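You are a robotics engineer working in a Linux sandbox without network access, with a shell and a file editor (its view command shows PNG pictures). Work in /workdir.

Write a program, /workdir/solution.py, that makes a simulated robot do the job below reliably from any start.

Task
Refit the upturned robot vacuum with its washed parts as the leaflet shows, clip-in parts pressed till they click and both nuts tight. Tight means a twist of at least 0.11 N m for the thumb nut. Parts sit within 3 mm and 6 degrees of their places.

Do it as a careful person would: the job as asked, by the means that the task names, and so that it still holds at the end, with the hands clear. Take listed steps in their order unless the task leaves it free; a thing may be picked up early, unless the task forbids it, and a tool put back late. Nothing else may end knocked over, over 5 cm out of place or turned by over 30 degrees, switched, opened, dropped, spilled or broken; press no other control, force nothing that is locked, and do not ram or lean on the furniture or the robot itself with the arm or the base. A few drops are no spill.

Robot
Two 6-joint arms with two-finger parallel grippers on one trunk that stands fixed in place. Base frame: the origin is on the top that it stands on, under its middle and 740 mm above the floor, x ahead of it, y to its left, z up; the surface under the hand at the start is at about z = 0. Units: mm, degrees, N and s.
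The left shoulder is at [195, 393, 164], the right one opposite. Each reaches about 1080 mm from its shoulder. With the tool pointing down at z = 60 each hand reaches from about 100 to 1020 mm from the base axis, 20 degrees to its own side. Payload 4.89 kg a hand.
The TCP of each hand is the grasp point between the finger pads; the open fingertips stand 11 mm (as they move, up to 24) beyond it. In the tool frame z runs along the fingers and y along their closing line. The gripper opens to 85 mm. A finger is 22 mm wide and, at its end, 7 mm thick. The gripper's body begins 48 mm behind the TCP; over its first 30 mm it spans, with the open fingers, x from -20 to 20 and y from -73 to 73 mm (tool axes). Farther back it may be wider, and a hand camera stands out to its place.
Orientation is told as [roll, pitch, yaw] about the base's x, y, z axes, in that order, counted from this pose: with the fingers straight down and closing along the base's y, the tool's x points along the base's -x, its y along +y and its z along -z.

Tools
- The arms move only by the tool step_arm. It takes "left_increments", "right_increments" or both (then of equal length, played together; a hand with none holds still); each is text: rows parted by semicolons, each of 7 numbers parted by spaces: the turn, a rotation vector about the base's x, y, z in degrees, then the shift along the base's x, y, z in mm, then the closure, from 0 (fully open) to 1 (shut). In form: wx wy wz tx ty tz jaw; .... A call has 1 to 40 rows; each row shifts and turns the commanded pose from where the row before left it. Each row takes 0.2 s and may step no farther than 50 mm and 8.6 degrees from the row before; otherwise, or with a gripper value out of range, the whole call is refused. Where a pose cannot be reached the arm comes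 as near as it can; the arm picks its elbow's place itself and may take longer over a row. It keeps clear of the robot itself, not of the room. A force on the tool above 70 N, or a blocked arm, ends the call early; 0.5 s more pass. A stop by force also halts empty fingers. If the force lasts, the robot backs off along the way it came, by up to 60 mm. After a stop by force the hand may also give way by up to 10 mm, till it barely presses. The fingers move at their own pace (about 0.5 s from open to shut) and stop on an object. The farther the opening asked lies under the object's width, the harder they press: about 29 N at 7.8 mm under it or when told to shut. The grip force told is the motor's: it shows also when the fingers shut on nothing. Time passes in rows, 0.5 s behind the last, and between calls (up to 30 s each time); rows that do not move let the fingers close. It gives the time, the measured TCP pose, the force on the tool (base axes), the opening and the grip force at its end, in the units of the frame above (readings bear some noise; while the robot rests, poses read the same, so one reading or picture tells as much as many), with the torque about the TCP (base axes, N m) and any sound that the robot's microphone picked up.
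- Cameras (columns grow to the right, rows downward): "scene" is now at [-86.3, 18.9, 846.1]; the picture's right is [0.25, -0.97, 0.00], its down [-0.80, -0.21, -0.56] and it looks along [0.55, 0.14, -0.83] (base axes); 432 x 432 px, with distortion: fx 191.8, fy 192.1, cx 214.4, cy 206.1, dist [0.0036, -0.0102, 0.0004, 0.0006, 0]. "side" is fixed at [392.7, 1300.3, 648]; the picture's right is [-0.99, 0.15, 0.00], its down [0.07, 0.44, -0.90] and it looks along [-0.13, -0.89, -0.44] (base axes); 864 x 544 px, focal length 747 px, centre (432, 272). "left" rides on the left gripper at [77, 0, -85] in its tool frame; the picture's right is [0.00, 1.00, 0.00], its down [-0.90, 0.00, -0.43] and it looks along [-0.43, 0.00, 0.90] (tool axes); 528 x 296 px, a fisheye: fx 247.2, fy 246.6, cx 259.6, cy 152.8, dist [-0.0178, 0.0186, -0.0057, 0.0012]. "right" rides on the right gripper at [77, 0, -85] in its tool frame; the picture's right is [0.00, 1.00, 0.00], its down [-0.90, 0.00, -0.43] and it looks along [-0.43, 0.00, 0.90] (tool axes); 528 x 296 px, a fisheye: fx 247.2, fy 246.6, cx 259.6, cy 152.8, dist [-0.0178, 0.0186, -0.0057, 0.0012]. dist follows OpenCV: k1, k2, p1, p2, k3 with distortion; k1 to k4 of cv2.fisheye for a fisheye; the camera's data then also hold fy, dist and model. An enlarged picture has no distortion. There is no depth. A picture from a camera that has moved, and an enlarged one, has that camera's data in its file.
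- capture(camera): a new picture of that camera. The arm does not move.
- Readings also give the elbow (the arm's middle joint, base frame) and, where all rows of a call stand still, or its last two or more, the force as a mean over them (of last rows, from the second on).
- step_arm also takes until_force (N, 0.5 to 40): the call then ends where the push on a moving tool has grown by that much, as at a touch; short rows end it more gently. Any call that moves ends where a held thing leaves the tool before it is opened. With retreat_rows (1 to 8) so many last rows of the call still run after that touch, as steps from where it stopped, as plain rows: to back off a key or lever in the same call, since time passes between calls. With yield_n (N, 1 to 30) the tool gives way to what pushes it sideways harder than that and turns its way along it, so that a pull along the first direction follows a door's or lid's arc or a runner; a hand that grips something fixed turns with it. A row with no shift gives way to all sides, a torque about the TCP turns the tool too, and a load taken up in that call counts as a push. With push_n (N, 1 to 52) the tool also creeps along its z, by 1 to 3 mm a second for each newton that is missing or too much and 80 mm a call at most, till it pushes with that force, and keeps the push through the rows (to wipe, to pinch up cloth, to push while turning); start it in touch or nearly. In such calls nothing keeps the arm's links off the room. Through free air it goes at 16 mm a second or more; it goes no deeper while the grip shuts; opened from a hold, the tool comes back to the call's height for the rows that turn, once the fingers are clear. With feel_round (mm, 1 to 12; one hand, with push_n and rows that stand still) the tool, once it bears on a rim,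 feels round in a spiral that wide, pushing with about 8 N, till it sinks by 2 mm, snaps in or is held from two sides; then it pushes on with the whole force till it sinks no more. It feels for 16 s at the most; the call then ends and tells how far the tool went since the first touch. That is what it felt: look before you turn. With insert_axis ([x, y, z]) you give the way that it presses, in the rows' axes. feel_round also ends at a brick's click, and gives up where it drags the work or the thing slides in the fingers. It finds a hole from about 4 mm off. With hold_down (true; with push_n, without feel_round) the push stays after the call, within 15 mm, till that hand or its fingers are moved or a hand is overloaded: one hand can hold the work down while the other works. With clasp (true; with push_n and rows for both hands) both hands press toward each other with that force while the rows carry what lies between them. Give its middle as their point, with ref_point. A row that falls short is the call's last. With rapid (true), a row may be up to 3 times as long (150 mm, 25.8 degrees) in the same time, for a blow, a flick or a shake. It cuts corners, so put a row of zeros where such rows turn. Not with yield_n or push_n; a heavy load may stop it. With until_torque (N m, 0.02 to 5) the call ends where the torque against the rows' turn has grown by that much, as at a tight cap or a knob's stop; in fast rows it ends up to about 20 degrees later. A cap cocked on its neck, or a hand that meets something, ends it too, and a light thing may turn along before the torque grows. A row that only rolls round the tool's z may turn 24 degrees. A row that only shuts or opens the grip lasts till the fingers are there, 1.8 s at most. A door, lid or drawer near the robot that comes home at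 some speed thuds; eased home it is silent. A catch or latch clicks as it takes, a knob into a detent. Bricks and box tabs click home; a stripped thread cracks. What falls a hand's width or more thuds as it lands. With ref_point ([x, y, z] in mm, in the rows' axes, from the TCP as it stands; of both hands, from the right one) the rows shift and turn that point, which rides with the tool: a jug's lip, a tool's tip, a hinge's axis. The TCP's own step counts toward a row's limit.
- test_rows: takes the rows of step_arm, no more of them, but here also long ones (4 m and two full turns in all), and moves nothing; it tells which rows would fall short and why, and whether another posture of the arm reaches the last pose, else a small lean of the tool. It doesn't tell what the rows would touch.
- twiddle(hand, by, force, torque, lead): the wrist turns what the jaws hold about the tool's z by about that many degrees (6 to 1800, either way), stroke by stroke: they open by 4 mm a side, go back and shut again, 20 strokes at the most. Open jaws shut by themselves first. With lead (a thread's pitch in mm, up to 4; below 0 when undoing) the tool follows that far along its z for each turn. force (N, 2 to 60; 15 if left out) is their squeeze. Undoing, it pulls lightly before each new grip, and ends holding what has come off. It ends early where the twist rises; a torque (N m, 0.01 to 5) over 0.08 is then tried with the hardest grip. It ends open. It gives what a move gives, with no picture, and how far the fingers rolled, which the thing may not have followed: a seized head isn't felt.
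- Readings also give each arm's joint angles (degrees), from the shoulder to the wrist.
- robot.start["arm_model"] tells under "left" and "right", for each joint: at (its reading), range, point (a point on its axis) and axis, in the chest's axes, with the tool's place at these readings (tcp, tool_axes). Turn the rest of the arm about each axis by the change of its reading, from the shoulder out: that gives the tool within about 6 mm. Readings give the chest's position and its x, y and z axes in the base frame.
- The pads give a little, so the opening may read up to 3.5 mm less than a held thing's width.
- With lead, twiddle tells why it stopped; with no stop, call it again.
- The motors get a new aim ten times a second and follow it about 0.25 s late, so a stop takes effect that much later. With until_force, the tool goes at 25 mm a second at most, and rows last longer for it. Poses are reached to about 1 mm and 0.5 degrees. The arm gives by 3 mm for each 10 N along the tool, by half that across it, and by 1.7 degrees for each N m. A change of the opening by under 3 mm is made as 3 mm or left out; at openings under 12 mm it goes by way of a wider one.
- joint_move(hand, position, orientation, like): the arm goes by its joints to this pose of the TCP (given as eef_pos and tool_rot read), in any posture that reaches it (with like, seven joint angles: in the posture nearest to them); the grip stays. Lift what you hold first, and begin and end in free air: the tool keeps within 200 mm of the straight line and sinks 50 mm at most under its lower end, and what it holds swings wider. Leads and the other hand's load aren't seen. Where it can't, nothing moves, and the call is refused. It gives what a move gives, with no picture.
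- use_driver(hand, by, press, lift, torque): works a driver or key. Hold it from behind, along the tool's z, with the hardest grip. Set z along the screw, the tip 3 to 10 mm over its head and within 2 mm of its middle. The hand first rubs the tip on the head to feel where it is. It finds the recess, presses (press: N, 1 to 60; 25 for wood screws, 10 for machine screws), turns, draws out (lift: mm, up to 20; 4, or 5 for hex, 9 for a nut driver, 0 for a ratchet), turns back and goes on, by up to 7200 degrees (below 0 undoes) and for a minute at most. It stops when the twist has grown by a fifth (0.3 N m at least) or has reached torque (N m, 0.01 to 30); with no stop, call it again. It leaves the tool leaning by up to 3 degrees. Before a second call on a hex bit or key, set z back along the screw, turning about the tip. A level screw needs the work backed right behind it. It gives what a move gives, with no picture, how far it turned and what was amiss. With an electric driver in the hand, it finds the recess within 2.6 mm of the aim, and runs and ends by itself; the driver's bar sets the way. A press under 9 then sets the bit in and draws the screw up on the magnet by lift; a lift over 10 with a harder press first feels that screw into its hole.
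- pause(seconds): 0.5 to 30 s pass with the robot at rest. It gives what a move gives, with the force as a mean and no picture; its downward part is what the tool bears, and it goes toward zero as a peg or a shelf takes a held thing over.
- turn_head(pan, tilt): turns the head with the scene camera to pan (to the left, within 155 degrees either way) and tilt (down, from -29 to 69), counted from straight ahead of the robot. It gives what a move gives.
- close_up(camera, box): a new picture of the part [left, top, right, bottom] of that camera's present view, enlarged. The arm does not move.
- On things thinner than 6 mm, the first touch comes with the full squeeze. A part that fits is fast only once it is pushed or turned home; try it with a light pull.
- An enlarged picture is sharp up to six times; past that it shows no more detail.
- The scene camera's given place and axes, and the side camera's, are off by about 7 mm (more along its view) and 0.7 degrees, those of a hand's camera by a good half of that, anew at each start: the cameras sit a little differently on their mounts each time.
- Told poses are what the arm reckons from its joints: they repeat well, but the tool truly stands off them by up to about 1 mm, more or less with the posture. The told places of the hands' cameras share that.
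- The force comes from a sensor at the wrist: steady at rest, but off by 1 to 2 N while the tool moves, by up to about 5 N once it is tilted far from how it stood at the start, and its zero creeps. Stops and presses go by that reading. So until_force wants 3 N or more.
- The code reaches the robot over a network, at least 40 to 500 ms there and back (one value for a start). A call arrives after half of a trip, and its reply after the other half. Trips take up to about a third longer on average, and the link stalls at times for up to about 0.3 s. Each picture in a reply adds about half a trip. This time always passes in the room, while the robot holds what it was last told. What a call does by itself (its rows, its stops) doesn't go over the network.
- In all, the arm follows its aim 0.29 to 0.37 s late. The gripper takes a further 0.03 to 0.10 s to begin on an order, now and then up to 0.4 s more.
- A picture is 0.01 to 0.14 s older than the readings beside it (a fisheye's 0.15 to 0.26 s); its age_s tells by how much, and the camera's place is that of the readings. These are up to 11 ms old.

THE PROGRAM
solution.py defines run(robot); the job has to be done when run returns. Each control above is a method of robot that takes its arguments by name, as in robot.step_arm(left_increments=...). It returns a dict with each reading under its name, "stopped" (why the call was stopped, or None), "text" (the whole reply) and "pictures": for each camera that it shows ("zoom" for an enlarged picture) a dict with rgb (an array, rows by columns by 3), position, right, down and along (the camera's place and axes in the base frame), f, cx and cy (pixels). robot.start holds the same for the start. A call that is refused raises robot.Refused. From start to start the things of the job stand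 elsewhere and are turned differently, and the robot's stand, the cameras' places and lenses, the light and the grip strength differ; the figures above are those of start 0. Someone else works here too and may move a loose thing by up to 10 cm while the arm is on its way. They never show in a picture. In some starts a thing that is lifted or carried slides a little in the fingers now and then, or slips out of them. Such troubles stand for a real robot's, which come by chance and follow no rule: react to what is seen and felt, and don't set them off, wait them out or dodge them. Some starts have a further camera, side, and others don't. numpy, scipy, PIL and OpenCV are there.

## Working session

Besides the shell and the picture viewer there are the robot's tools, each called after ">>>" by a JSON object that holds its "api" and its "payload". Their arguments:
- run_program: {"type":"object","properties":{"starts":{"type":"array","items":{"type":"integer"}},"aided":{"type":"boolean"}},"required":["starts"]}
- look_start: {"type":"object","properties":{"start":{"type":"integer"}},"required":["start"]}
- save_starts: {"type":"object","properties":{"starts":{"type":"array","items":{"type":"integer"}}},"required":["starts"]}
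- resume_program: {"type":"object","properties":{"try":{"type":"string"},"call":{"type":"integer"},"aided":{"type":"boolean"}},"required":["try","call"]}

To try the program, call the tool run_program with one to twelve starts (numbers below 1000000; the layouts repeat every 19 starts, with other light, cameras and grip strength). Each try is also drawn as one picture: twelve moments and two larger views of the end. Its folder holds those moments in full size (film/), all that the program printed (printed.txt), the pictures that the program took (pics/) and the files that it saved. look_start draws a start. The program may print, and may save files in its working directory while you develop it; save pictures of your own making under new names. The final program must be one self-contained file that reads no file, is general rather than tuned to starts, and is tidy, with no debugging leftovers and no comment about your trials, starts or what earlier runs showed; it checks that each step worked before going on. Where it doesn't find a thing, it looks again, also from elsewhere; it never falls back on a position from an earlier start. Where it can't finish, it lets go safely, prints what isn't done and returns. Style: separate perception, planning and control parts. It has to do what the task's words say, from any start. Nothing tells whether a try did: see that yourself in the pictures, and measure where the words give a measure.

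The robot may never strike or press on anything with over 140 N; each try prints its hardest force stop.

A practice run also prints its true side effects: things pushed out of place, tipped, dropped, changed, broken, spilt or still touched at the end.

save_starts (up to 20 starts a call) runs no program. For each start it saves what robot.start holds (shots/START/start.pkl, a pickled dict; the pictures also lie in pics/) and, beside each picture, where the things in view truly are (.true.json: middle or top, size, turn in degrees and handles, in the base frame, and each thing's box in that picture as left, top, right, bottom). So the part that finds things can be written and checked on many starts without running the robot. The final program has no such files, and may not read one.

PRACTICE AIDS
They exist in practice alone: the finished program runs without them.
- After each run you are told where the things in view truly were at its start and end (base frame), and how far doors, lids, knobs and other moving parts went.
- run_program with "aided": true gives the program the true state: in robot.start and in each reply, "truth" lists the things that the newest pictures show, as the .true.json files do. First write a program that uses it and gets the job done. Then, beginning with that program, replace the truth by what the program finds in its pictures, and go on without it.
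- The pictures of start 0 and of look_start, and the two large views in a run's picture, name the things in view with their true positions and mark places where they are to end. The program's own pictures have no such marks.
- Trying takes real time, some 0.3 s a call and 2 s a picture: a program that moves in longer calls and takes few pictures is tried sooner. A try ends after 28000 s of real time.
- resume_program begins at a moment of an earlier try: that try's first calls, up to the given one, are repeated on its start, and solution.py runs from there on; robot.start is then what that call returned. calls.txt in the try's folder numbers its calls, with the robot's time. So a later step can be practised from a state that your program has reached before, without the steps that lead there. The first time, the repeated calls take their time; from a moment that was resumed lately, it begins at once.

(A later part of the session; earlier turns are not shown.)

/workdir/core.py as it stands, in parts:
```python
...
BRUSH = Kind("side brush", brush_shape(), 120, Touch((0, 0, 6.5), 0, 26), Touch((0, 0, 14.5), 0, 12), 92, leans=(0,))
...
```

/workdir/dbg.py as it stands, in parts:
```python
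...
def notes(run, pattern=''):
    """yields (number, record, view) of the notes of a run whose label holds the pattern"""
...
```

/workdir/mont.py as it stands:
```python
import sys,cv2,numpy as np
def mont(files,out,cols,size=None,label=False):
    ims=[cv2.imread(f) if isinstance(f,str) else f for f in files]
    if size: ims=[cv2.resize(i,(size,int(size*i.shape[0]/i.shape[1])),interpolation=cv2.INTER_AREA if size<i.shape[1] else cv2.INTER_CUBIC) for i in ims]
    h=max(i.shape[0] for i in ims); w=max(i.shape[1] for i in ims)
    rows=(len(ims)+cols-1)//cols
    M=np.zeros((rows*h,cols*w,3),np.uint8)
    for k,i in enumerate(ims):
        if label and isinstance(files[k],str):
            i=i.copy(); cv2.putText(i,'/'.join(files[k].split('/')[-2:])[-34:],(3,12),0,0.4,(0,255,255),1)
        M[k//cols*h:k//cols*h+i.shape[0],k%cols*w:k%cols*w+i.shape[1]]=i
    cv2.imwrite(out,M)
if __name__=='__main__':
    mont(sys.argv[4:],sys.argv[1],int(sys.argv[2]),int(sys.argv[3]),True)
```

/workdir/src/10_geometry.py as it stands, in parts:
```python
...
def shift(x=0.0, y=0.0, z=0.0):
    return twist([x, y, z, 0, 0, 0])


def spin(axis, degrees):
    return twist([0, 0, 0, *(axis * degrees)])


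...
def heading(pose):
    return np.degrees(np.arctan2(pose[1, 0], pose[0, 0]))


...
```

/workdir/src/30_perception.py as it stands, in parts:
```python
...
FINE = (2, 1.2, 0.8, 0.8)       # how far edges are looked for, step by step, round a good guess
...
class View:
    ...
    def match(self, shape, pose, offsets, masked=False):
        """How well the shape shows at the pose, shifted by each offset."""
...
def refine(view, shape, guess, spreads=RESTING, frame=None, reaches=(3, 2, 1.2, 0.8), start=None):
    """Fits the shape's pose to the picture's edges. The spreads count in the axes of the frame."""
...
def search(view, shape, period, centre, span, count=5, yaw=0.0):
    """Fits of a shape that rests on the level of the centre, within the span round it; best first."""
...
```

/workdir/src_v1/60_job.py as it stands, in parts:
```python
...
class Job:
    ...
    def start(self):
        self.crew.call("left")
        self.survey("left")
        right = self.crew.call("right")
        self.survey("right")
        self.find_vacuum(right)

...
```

View /workdir/start0/pics/000_side.png

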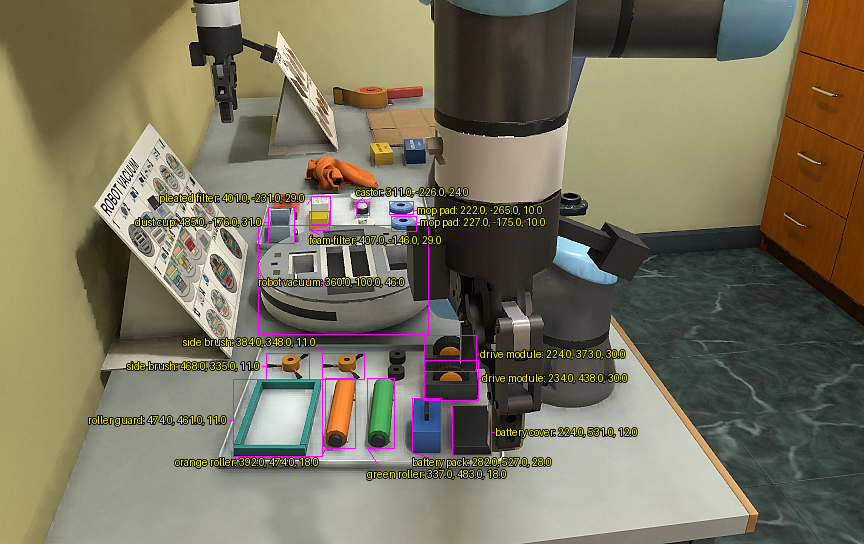

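```bash
cd /workdir && python3 mont.py /tmp/m.png 4 480 runs/018_start12/n008.jpg runs/018_start12/n009.jpg runs/018_start12/n011.jpg runs/018_start12/n051.jpg runs/018_start11/n010.jpg runs/018_start11/n048.jpg runs/018_start10/n038.jpg runs/018_start7/n049.jpg; python3 -c "
import cv2
for f in ['12/n008','12/n011','12/n051']: print(cv2.imread('runs/018_start%s.jpg'%f).shape)"
```

```text
(528, 528, 3)
(528, 528, 3)
(528, 528, 3)
```

View /tmp/m.png

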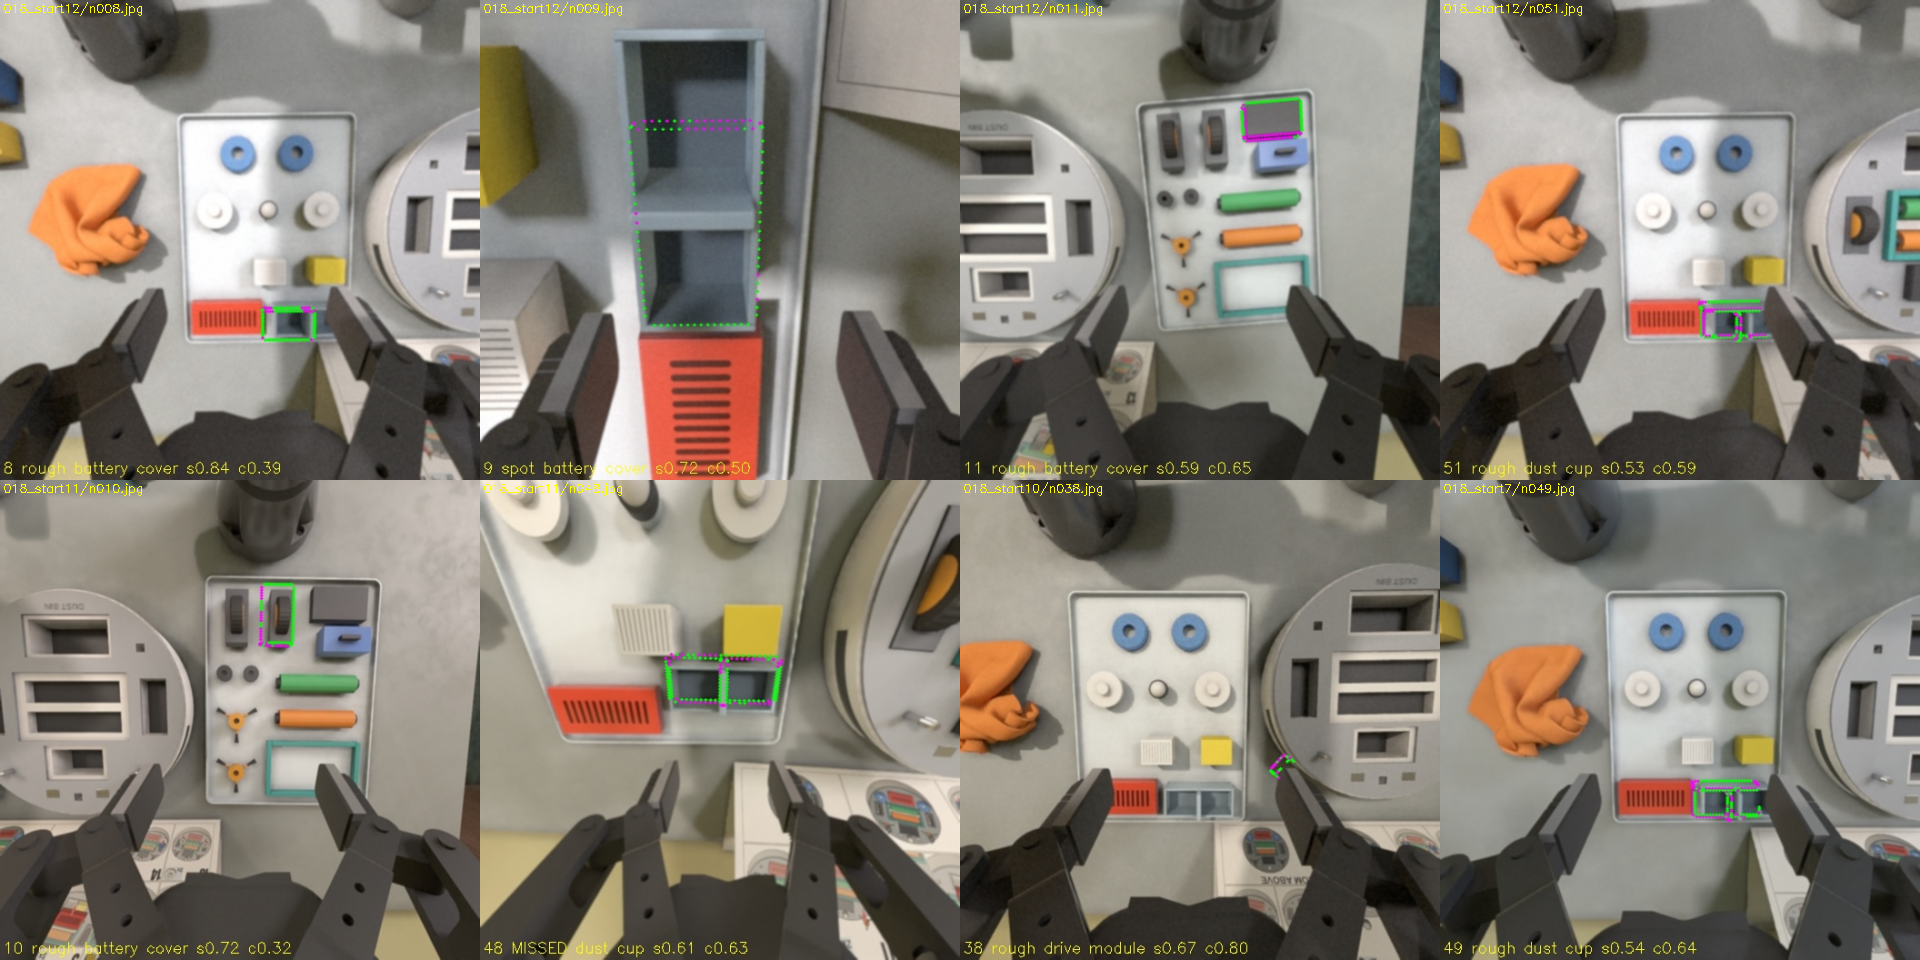

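```bash
cd /workdir && for s in 8 9 18; do awk '/^== side brush/,/^== mop disc/' runs/018_start$s/printed.txt | grep -E "^==|seated|twiddle|feel|slide" | cut -c1-150 | sed 's/the twist at the wrist rose to the torque asked for/TIGHT/'; done; python3 mont.py /tmp/m.png 3 500 runs/018_start8/final.jpg runs/018_start9/final.jpg runs/018_start7/final.jpg
```

```text
== side brush (89, -89, 66.0) #360 t=650
   slide [ 0.12  0.15 -0.26 -0.01  0.05 -0.04] width 26.0 
    feel 6 True #377 [-0.2 -0.1 -0.2 -0.1  0.1 -0.2] [0.3, -0.8, 0.2] 26.0
  [88] seated side brush [449.5 -89.   66.4  -0.1] tilt 0.0 s0.97 n59 c0.66
== side brush (89, 89, 66.0) #381 t=681
   slide [ 0.03 -0.26 -0.97 -0.14  0.33  0.15] width 25.6 
    feel 6 True #396 [ 0.5  0.3 -1.2 -0.1  0.1 -0.2] [0.6, -0.2, 0.6] 25.6
  [94] seated side brush [450.1  89.1  66.2  -0.7] tilt 0.0 s0.91 n55 c0.49
== thumb nut (89, -89, 80.5) #400 t=710
   slide [-0.83  0.2   0.49  0.04 -0.44  0.  ] width 24.8 
    feel 6 True #418 [ 0.4 -0.5  6.4  0.2  0.1 -0.2] [0.2, 0.0, 0.2] 24.8
    twiddle (1030.0, None) #419 [  -0.7   -0.2    3.2    0.2   -1.  -130.1] [0.9, -0.4, -0.5] 37.6
    twiddle (900.0, None) #420 [  -0.9   -1.2   -0.1   -0.9   -0.  -130.3] [0.9, -0.4, -0.2] 37.2
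    twiddle (204.0, 'TIGHT') #421 [-1.4 -1.3 -1.3 -0.1  0.5  7.1] [1.4, -0.6, -0.1] 36.4
    feel 6 True #426 [-0.4  0.2  8.1 -0.2 -0.1 -0.1] [1.0, -0.1, 0.2] 10.4
  [100] seated thumb nut [448.6 -89.8  80.7   0. ] tilt 0.0 s0.96 n53 c0.60
== thumb nut (89, 89, 80.5) #429 t=901
   slide [-0.14 -0.25 -0.13 -0.02 -0.05 -0.  ] width 24.8 
    feel 6 True #443 [ 0.1  0.2  7.  -0.2 -0.1 -0.2] [1.8, -0.2, -2.7] 24.8
    twiddle (1010.0, None) #444 [  -0.2   -0.1    5.4   -0.8    0.4 -109.6] [1.2, 0.1, -0.3] 37.6
    twiddle (900.0, None) #445 [  -0.    -0.4    1.6   -0.5    0.8 -109.9] [1.1, -0.6, -0.7] 37.2
    twiddle (306.0, 'TIGHT') #446 [  0.2   0.    0.3  -0.    1.1 -40.4] [1.3, -0.1, 0.1] 36.0
    feel 6 True #452 [-0.   0.   9.6  0.   0.1  0.1] [1.3, -0.4, 0.2] 10.0
  [106] seated thumb nut [449.6  88.1  80.6  -0.4] tilt 0.0 s0.98 n54 c0.58
== mop disc (-79, -97, 48.75) #455 t=1092
== side brush (89, -89, 66.0) #360 t=660
   slide [-0.2   0.06  0.16  0.03  0.11  0.01] width 25.2 
    feel 6 True #374 [ 0.2 -0.1 -0.3 -0.2  0.3  0.1] [0.7, 0.6, 0.6] 25.2
  [81] seated side brush [448.8 -88.9  66.4  -0.4] tilt 0.0 s0.88 n53 c0.55
== side brush (89, 89, 66.0) #378 t=688
   slide [ 0.02  0.23  0.02 -0.04  0.21 -0.01] width 25.9 
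    feel 6 True #396 [ 0.4 -0.2 -0.3 -0.1 -0.1  0.1] [0.2, 0.0, 0.8] 25.9
  [88] seated side brush [448.8  88.7  66.3  -0. ] tilt 0.0 s0.96 n58 c0.74
== thumb nut (89, -89, 80.5) #400 t=722
   slide [-0.08  0.33  0.34  0.11 -0.19 -0.01] width 24.7 
    feel 6 True #414 [ 0.6 -0.1  6.8 -0.2 -0.1 -0.2] [0.1, -0.3, 0.4] 24.7
    twiddle (1030.0, None) #415 [   0.5   -0.5    3.3   -0.6   -0.5 -130. ] [0.5, 0.6, -0.1] 37.9
    twiddle (900.0, None) #416 [   0.4   -1.1   -0.5   -0.5    0.3 -129.5] [0.6, 0.4, -0.6] 37.7
    twiddle (229.0, 'TIGHT') #417 [ 0.3 -1.2 -1.6  0.1  0.3 44.6] [0.4, 0.3, 0.1] 37.2
    feel 6 True #422 [ 0.6 -0.3  8.2  0.1  0.  -0.1] [0.5, 0.1, 1.3] 10.3
  [94] seated thumb nut [447.6 -90.1  80.9  -0.1] tilt 0.0 s0.94 n51 c0.58
== thumb nut (89, 89, 80.5) #425 t=918
   slide [ 0.11 -0.1   0.42  0.01 -0.06  0.  ] width 24.7 
    feel 6 True #439 [0.2 0.4 7.5 0.1 0.  0.2] [0.0, 0.0, 0.0] 24.7
    twiddle (1010.0, None) #440 [   0.3    0.4    5.7   -0.7   -0.6 -109.6] [0.1, 0.2, 0.4] 37.9
    twiddle (900.0, None) #441 [   0.8    0.6    2.6   -0.7    0.8 -108.7] [0.5, 0.0, -0.2] 37.7
    twiddle (230.0, 'TIGHT') #442 [ 0.9  1.2  1.3  0.6  0.9 53. ] [0.3, 0.2, -0.5] 37.2
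    feel 6 True #447 [-0.   0.3 10.4  0.1  0.2 -0. ] [0.1, 0.5, 0.7] 10.3
  [100] seated thumb nut [448.4  88.   80.7  -0.4] tilt 0.0 s0.97 n53 c0.63
== mop disc (-79, -97, 48.75) #450 t=1111
== side brush (89, -89, 66.0) #586 t=1040
   slide [ 0.17  0.05 -0.43  0.01  0.26 -0.17] width 26.0 
    feel 6 True #602 [ 0.2  0.2 -0.6  0.1 -0.  -0.1] [0.4, -0.2, 0.1] 26.0
  [127] seated side brush [394.5  60.5  66.6  -0.4] tilt 0.0 s0.95 n61 c0.56
== side brush (89, 89, 66.0) #606 t=1071
   slide [ 0.47  0.14 -0.66 -0.11  0.19  0.  ] width 26.0 
    feel 6 True #625 [ 0.1 -0.  -0.3 -0.2 -0.1  0.3] [0.7, 0.4, 0.5] 26.0
  [133] seated side brush [396.7 238.7  66.2  -4.1] tilt 0.0 s0.94 n57 c0.65
== thumb nut (89, -89, 80.5) #629 t=1119
   slide [ 0.08  0.02  0.55  0.06 -0.37 -0.  ] width 24.8 
    feel 6 True #648 [-0.  -0.3  7.1 -0.1 -0.2 -0.3] [0.2, 0.3, 0.0] 24.8
    twiddle (1010.0, None) #649 [   0.4   -0.7    3.    -1.3   -0.  -109.8] [-0.1, -0.3, -0.5] 38.0
    twiddle (900.0, None) #650 [  -0.2   -1.3    0.5   -1.7    0.4 -109.7] [0.6, 0.0, -0.7] 38.0
    twiddle (260.0, 'TIGHT') #651 [-0.4 -1.  -1.1 -0.3  1.  46.2] [0.3, 0.0, -0.4] 37.6
    feel 6 True #656 [ 0.4  0.2  9.2 -0.1  0.   0.1] [-0.1, -0.5, 0.3] 9.6
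  [139] seated thumb nut [393.5  59.3  80.9  -0.3] tilt 0.0 s0.98 n53 c0.62
== thumb nut (89, 89, 80.5) #659 t=1333
   slide [ 0.19 -0.26  0.56  0.08 -0.37  0.  ] width 24.8 
    feel 6 True #675 [ 0.3  0.3  7.6 -0.   0.1 -0.1] [0.2, -0.2, 0.3] 24.8
    twiddle (1000.0, None) #676 [ -0.2   0.3   4.2  -0.3  -0.9 -99.8] [0.5, -0.6, -0.2] 38.0
    twiddle (900.0, None) #677 [ -0.3   0.2   0.2   0.   -0.6 -99.6] [0.4, 0.1, -0.7] 38.0
    twiddle (259.0, 'TIGHT') #678 [-0.   0.6 -0.4 -0.4  0.4 46.2] [0.4, 0.4, -0.5] 37.6
    feel 6 True #683 [ 0.1  0.8  8.4  0.1  0.1 -0.1] [0.8, 0.1, 0.2] 10.4
  [145] seated thumb nut [395.5 237.5  80.6  -0.7] tilt 0.0 s0.96 n52 c0.66
== mop disc (-79, -97, 48.75) #686 t=1528
```

View /tmp/m.png

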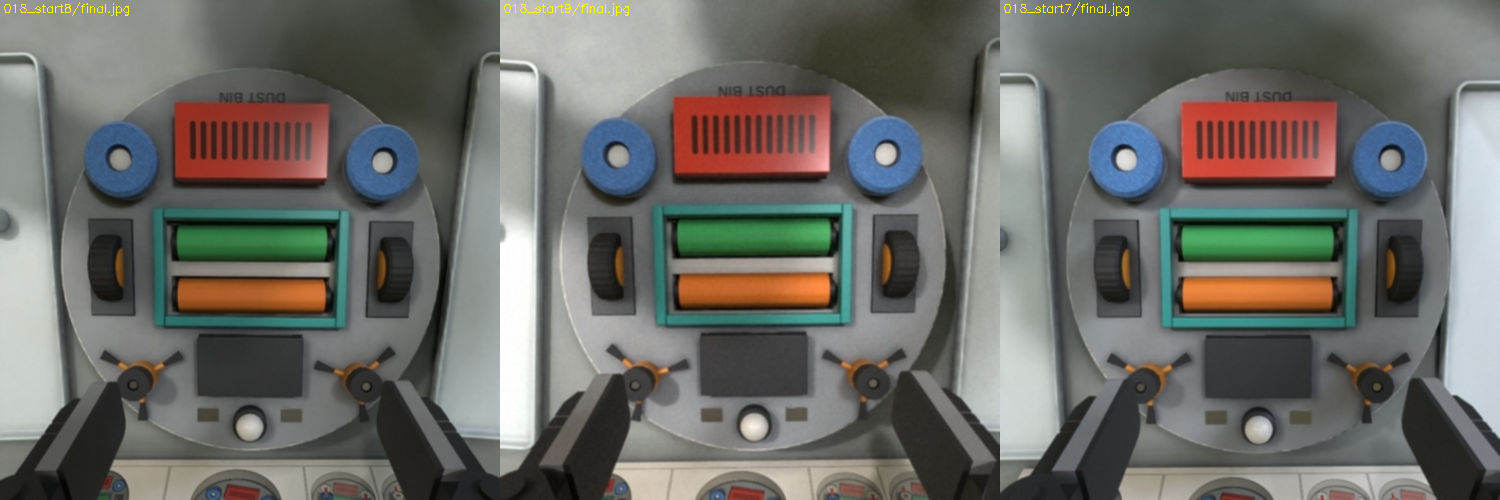

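```bash
cd /workdir && cat > t_brush.py <<'E'
from dbg import *
import sys
for s in sys.argv[2:]:
    run=f'runs/{sys.argv[1]}_start{s}'; o=''
    for n,r,v in notes(run,'^(anchor|seated)'):
        if not 12<=r['fitted']<=17: continue
        res=[]
        for y in (-89,89):
            pose=r['vacuum']@shift(89,y,66)
            fits=[refine(v,BRUSH.shape,pose@spin(Z,a),np.array([1,1,.3,.3,.3,6]),reaches=FINE) for a in range(-24,25,6)]
            b=max(fits,key=lambda f:f.support)
            res.append('%5.1f(s%.2f n%2.0f)'%(heading(b.pose)-heading(r['vacuum']),b.support,b.amount) if b.amount>15 and b.support>.5 else '      -        ')
        print(s,n,r['fitted'],'%-18s'%r['label'],*res)
E
python3 t_brush.py 018 8 9 18 13 | grep -v "   -               -"
```

```text
8 88 12 seated side brush   -0.2(s0.97 n63)       -        
8 94 13 seated side brush        -          11.7(s0.96 n63)
8 99 14 anchor              -0.2(s0.97 n63)       -        
8 100 14 seated thumb nut    -0.7(s0.64 n41)       -        
8 105 15 anchor                   -          11.5(s0.93 n60)
8 106 15 seated thumb nut         -          11.6(s0.68 n44)
9 81 12 seated side brush  -12.6(s0.94 n61)       -        
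9 88 13 seated side brush        -           0.3(s0.95 n62)
9 93 14 anchor             -12.6(s0.95 n61)       -        
9 94 14 seated thumb nut   -13.1(s0.59 n38)       -        
9 99 15 anchor                   -           0.2(s0.93 n59)
9 100 15 seated thumb nut         -           0.3(s0.55 n36)
18 127 12 seated side brush   -0.1(s0.95 n61)       -        
18 133 13 seated side brush        -          -4.2(s0.94 n61)
18 138 14 anchor              -0.1(s0.95 n61)       -        
18 139 14 seated thumb nut    -0.7(s0.64 n41)       -        
18 144 15 anchor                   -          -4.3(s0.96 n62)
18 145 15 seated thumb nut         -          -4.1(s0.65 n42)
13 91 12 seated side brush    3.0(s0.94 n61)       -        
13 97 13 seated side brush        -          -0.4(s0.92 n60)
13 102 14 anchor               2.8(s0.92 n59)       -        
13 103 14 seated thumb nut     2.6(s0.61 n39)       -        
13 108 15 anchor                   -          -0.2(s0.90 n57)
13 109 15 seated thumb nut         -          -0.6(s0.58 n38)
```

```bash
cd /workdir && grep -A1 -E "^#(698|699|70[0-5]|45[5-7]) (step|test)" runs/018_start18/log.txt | grep -v "^--" | sed 's/right_//g; s/| wrist_torque[^|]*//; s/| elbow[^|]*//' | cut -c1-330; for s in 3 8 18 7; do awk '/^== roller guard/,/^== drive/' runs/018_start$s/printed.txt | grep -E "slide|feel|pushed|HEARD|off|vs exp" | cut -c1-120; echo; done
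```

```text
#455 test_rows {'increments': '-0.0 0.0 0.0 0.0 0.0 2.2 0.000; -6.5 1.8 -29.9 -48.2 29.3 41.8 0.000; -4.8 4.8 -29.8 -48.2 29.3 41.8 0.000; -1.7 6.4 -29.9 -48.1 29.3 41.7 0.000'}
   -> right hand would fall short: row 2, 3, 4 (row 2: joint 3 at its end (1 is at the shoulder); short by 5.0 mm and 2.0 degrees; no clear posture reaches the last pose from here; it does with the tool turned by [28.0, 0.0, -10.0] degrees about the base axes)
#456 test_rows {'increments': '-0.0 0.0 0.0 0.0 0.0 2.2 0.000; 0.0 -0.0 -44.8 -118.8 44.0 63.6 0.000; 0.0 -0.0 -44.9 -118.8 43.9 63.5 0.000'}
   -> every row is in reach
#457 step_arm {'increments': '15 rows .. 0.0 0.0 0.0 0.000; 0.0 -0.0 0.0 -0.0 0.0 0.0 0.000'}
   -> time: 827.5 | eef_pos: [311.1, 377.5, 256.4] | tool_rot: [2.2, -0.3, 0.1] | wrist_force: [0.6, 0.5, -0.3] | mean force: [0.2, 0.37, -0.14] | grip_width: 85.2 | grip_force: 0.1 | joint angles: [63.1, 50.7, 0.0, 30.3, 83.1, 89.2, 63.0] | right joints allow a turn about the tool's z of: [110.0, -230.0] | stops so far: 1, the 
#698 step_arm {'increments': '0.0 0.0 0.0 0.0 -1.0 0.0 0.894; 0.0 0.0 0.0 0.0 -0.0 0.0 0.894'}
   -> time: 1547.0 | eef_pos: [247.4, 52.1, 162.8] | tool_rot: [0.0, 0.0, -0.4] | wrist_force: [0.6, -0.1, -0.8] | grip_width: 18.0 | grip_force: 23.1 | joint angles: [53.1, 5.8, 0.0, 111.9, 117.6, 90.0, 53.5] | right joints allow a turn about the tool's z of: [120.0, -220.0] | stops so far: 1, the hardest at 109 N
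#699 step_arm {'increments': '0.0 0.0 0.0 -0.9 -0.0 0.0 0.894; 0.0 0.0 0.0 0.0 -0.0 0.0 0.894'}
   -> time: 1548.1 | eef_pos: [246.6, 51.7, 162.8] | tool_rot: [0.0, 0.0, -0.4] | wrist_force: [1.0, -0.1, -0.6] | grip_width: 18.0 | grip_force: 23.4 | joint angles: [53.1, 5.7, 0.0, 111.9, 117.6, 90.0, 53.5] | right joints allow a turn about the tool's z of: [120.0, -220.0] | stops so far: 1, the hardest at 109 N
#702 step_arm {'increments': '5 rows .. 0 -0.0 0.0 0.894; 0.0 -0.0 -0.0 0.0 -0.0 0.0 0.894'}
   -> time: 1550.3 | eef_pos: [233.6, 53.2, 150.8] | tool_rot: [0.4, -2.1, -0.5] | wrist_force: [15.9, -8.5, 64.6] | mean force: [15.18, -8.29, 63.95] | grip_width: 18.0 | grip_force: 24.3 | joint angles: [55.2, 5.7, 0.0, 114.4, 121.7, 91.5, 55.6] | right joints allow a turn about the tool's z of: [120.0, -230.0] | stops so far:
#704 step_arm {'increments': '0.0 0.0 0.0 0.0 0.0 0.0 0.894; 0.0 0.0 0.0 0.0 0.0 0.0 0.894'}
   -> time: 1551.7 | eef_pos: [233.3, 53.3, 150.8] | tool_rot: [0.4, -2.2, -0.5] | wrist_force: [15.0, -7.8, 64.9] | mean force: [15.45, -8.26, 64.96] | grip_width: 18.0 | grip_force: 24.4 | joint angles: [55.2, 5.7, 0.0, 114.4, 121.7, 91.6, 55.7] | right joints allow a turn about the tool's z of: [120.0, -230.0] | stops so far:
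#705 step_arm {'increments': '0.0 0.0 -0.0 0.0 0.0 12.1 0.894; 0.0 0.0 -0.0 0.0 0.0 0.0 0.894; 0.0 0.0 -0.0 0.0 0.0 0.0 0.894'}
   -> time: 1553.0 | eef_pos: [229.5, 53.5, 150.8] | tool_rot: [0.8, -0.9, -0.4] | wrist_force: [6.6, -0.6, 38.8] | mean force: [6.34, 0.07, 38.12] | grip_width: 18.0 | grip_force: 23.7 | joint angles: [55.0, 5.5, 0.0, 114.5, 121.2, 90.3, 55.4] | right joints allow a turn about the tool's z of: [120.0, -230.0] | stops so far: 1,
   width 8.1 grip 37.7 vs expected [-0.13  0.18 -0.21 -0.01  0.01  0.12] loose [ 0.04 -0.03 -0.08  0.04  0.03  0.  ] s0.
   slide [-0.52  0.24 10.28  0.61  0.51 -0.53] width 8.1 SLID
    feel 6 True #162 [ 0.3  0.1 -1.3  0.3  0.2 -0.2] [-0.9, -0.3, 1.3] 8.1
    feel 6 True #167 [ 2.3 72.3 -9.8 -1.  -0.1 90.3] [-3.7, 2.6, 18.4] 74.9
  HEARD #168 snap
    feel 40 True #168 [  3.1  72.1 -10.9  -0.8   0.3  90.2] [-0.2, 1.5, 11.1] 74.4
  pushed to 1.1
   off [-0.11 -0.16 -0.19  0.07  0.01  0.13]

   width 8.0 grip 39.0 vs expected [-0.36  0.14 -0.43 -0.05 -0.01  0.09] loose [-0.2   0.11  0.56 -0.47  0.01 -0.15] s0.
   slide [-0.1   0.2   1.45 -0.26  0.06 -0.26] width 8.0 SLID
    feel 6 True #164 [ 0.3 -0.4 -0.1  0.4 -0.   0.1] [0.1, 0.9, 0.7] 8.0
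    feel 6 True #169 [  1.   71.8  -1.6   0.   -0.3 -89.7] [0.6, 0.4, 1.7] 77.2
  HEARD #170 snap
    feel 40 True #170 [  1.2  71.5  -1.    0.2  -0.3 -89.8] [0.2, -0.3, 0.3] 72.8
  pushed to 2.9
   off [-0.15  0.17 -0.18 -0.06  0.02 -0.22]
   off [-0.15  0.14 -0.15 -0.25 -0.14 -0.11]

   width 8.0 grip 30.7 vs expected [-0.68 -0.23  0.56 -0.04 -0.01  0.05] loose [-0.08 -0.16  0.3   0.14  0.04  0.05] s0.
   slide [-0.14  0.3   0.74  0.28  0.13  0.03] width 8.0 
    feel 6 True #199 [ 0.3  0.2  3.9 -0.2 -0.   0. ] [1.1, 0.0, 0.4] 8.0
   slide [-0.24  0.39  0.96  0.27  0.14 -0.05] width 8.0 
    feel 6 True #208 [ 0.2 -0.1  3.2 -0.1 -0.2  0. ] [0.8, -0.5, -0.8] 8.0
   slide [-0.25  0.07  0.39  0.23 -0.02 -0.01] width 8.0 
    feel 6 True #217 [-0.3  0.1  3.3 -0.2 -0.2  0.1] [0.4, 0.0, 0.1] 8.0
   slide [-0.11  0.37  0.46  0.21  0.02 -0.01] width 8.0 
    feel 6 True #226 [ 0.1 -0.3  0.7 -0.2 -0.2  0.1] [0.8, 0.1, 0.5] 8.0
    feel 6 True #232 [  0.  -72.   -1.3  -0.1   0.   89.8] [0.9, 0.8, 1.6] 77.2
  HEARD #233 snap
    feel 40 True #233 [  1.1 -72.8  -3.    0.1   0.1  89.8] [0.3, 0.3, -0.7] 81.2
  pushed to -0.1
   off [ 0.26 -0.5  -0.21  0.19 -0.04  0.2 ]

   width 7.9 grip 36.9 vs expected [-0.18 -0.19 -0.39  0.04 -0.03 -0.19] loose [-0.19  0.2   0.44  0.54 -0.15 -0.06] s0.
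   slide [-0.37 -0.64  0.91  0.28  0.21  0.33] width 7.9 
    feel 6 True #162 [-0.3  0.7  4.  -0.2  0.2 -0.4] [0.6, -0.2, 1.1] 7.9
   slide [-0.2  -0.49  1.28  0.37  0.19  0.22] width 7.9 SLID
    feel 6 True #172 [ 0.8 -0.5 -0.4 -0.6  0.1 -0.1] [0.0, 0.3, 1.4] 7.9
    feel 6 True #178 [  0.7 -73.1  -2.2  -0.2   0.8 -90.2] [-0.7, -0.1, 1.8] 77.2
  HEARD #179 snap
    feel 40 True #179 [  3.1 -72.9  -2.2  -0.2   0.4 -90.2] [1.9, 1.1, 5.6] 73.6
  pushed to 1.2
   off [-0.52 -0.31 -0.26  0.07  0.09 -0.11]
```

```bash
cd /workdir && python3 - <<'E'
import re,glob,collections,numpy as np
# offset between where a part was seen seated and where it was aimed, and the first touch
D=collections.defaultdict(list);F=collections.defaultdict(list)
for f in sorted(glob.glob('runs/018_start*/printed.txt')):
    s=re.search(r'start(\d+)',f).group(1); L=open(f).read().split('\n'); part=None
    for i,l in enumerate(L):
        m=re.match(r'== (.*?) \(',l)
        if m: part=m.group(1)
        if 'lower -> False' in l and part not in('pleated filter','foam filter','dust lid'):
            print(s,part,'|',L[i-1].strip()[:70],'|',[x.strip()[:60] for x in L[i-5:i] if 'slide' in x])
        m=re.match(r'\s+off \[(.*)\]',l)
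        if m: D[part].append(np.array(m.group(1).split(),float))
for p,d in D.items(): d=np.array(d); print('%-15s'%p,'mean',d.mean(0).round(2),'sd',d.std(0).round(2))
E
```

```text
11 side brush | feel 6 True #370 [ 0.3  0.2 13.  -0.   0.1 -0.1] [0.3, -0.2, -0.3] 26. | ['slide [ 0.23  0.42  0.01 -0.13  0.25 -0.04] width 26.0']
13 drive module | feel 6 True #191 [ 0.2  0.  20.8 -0.2 -0.2 -0.2] [0.4, 0.1, -4.5] 17.8 | ['slide [ 0.01 -0.12  0.01 -0.01  0.08 -0.11] width 17.8']
13 mop pad | feel 6 True #526 [ 0.3 -0.5  7.3 -0.1  0.   0.1] [-0.8, -1.0, -0.4] 53 | ['slide [-0.42  0.68 -0.18 -0.01 -0.17  0.01] width 53.9']
18 roller guard | feel 6 True #199 [ 0.3  0.2  3.9 -0.2 -0.   0. ] [1.1, 0.0, 0.4] 8.0 | ['slide [-0.14  0.3   0.74  0.28  0.13  0.03] width 8.0']
18 roller guard | feel 6 True #208 [ 0.2 -0.1  3.2 -0.1 -0.2  0. ] [0.8, -0.5, -0.8] 8.0 | ['slide [-0.24  0.39  0.96  0.27  0.14 -0.05] width 8.0']
18 roller guard | feel 6 True #217 [-0.3  0.1  3.3 -0.2 -0.2  0.1] [0.4, 0.0, 0.1] 8.0 | ['slide [-0.25  0.07  0.39  0.23 -0.02 -0.01] width 8.0']
18 drive module | feel 6 True #259 [-0.3  0.5 26.4  0.  -0.3 -0.2] [0.0, 0.1, -1.1] 18.0 | ['slide [-0.49  0.34 -0.07 -0.12 -1.07  0.04] width 18.0 SLID']
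2 battery cover | feel 6 True #79 [-0.6 -0.5  7.5  0.  -0.1  0.1] [0.3, -1.4, -0.5] 48.0 | ['slide [-0.07 -0.48  0.37  0.06 -0.34 -0.03] width 48.0']
7 roller guard | feel 6 True #162 [-0.3  0.7  4.  -0.2  0.2 -0.4] [0.6, -0.2, 1.1] 7.9 | ['slide [-0.37 -0.64  0.91  0.28  0.21  0.33] width 7.9']
7 drive module | feel 6 True #200 [-0.4 -0.  19.3 -0.1 -0.2  0.2] [0.3, 0.0, -0.6] 18.0 | ['slide [0.04 0.36 0.28 0.01 0.02 0.01] width 18.0']
battery pack    mean [ 0.18  0.04  0.1  -0.04 -0.01 -0.12] sd [0.58 0.63 0.13 0.1  0.07 0.21]
battery cover   mean [-0.06 -0.01  0.05  0.03 -0.01  0.01] sd [0.16 0.3  0.11 0.11 0.02 0.19]
green roller    mean [-0.24  0.04  0.17  0.01 -0.   -0.05] sd [0.33 0.49 0.09 0.03 0.   0.22]
orange roller   mean [-0.21  0.03  0.17  0.02 -0.   -0.08] sd [0.37 0.35 0.09 0.03 0.   0.15]
roller guard    mean [-0.16 -0.07 -0.22 -0.03  0.01  0.  ] sd [0.23 0.29 0.15 0.14 0.09 0.2 ]
drive module    mean [0.75 0.06 0.1  0.02 0.   0.17] sd [0.37 0.19 0.05 0.04 0.04 0.3 ]
dust cup        mean [ 0.16  0.33 -0.26 -0.    0.04  0.02] sd [0.34 0.35 0.11 0.08 0.09 0.21]
pleated filter  mean [ 0.64  0.39  0.23 -0.02 -0.1   0.31] sd [0.46 0.51 0.06 0.02 0.04 0.25]
foam filter     mean [ 0.04  0.05  0.19 -0.03  0.    0.1 ] sd [0.41 0.8  0.09 0.08 0.02 0.16]
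dust lid        mean [-0.02  0.   -0.17  0.08 -0.    0.04] sd [0.13 0.21 0.09 0.08 0.03 0.15]
castor          mean [ 0.06  0.09  0.04 -0.    0.    0.  ] sd [0.14 0.19 0.03 0.01 0.01 0.  ]
side brush      mean [ 0.03  0.14  0.02 -0.01 -0.02 -0.1 ] sd [0.25 0.33 0.02 0.01 0.01 0.93]
thumb nut       mean [-0.61 -0.46 -0.08  0.   -0.    0.  ] sd [0.54 0.67 0.02 0.01 0.01 0.  ]
mop disc        mean [ 0.33  0.03  0.29 -0.   -0.11  0.  ] sd [0.17 0.16 0.05 0.01 0.02 0.  ]
mop pad         mean [ 0.3  -0.25  0.36  0.   -0.15  0.  ] sd [0.34 0.5  0.15 0.02 0.08 0.  ]
```

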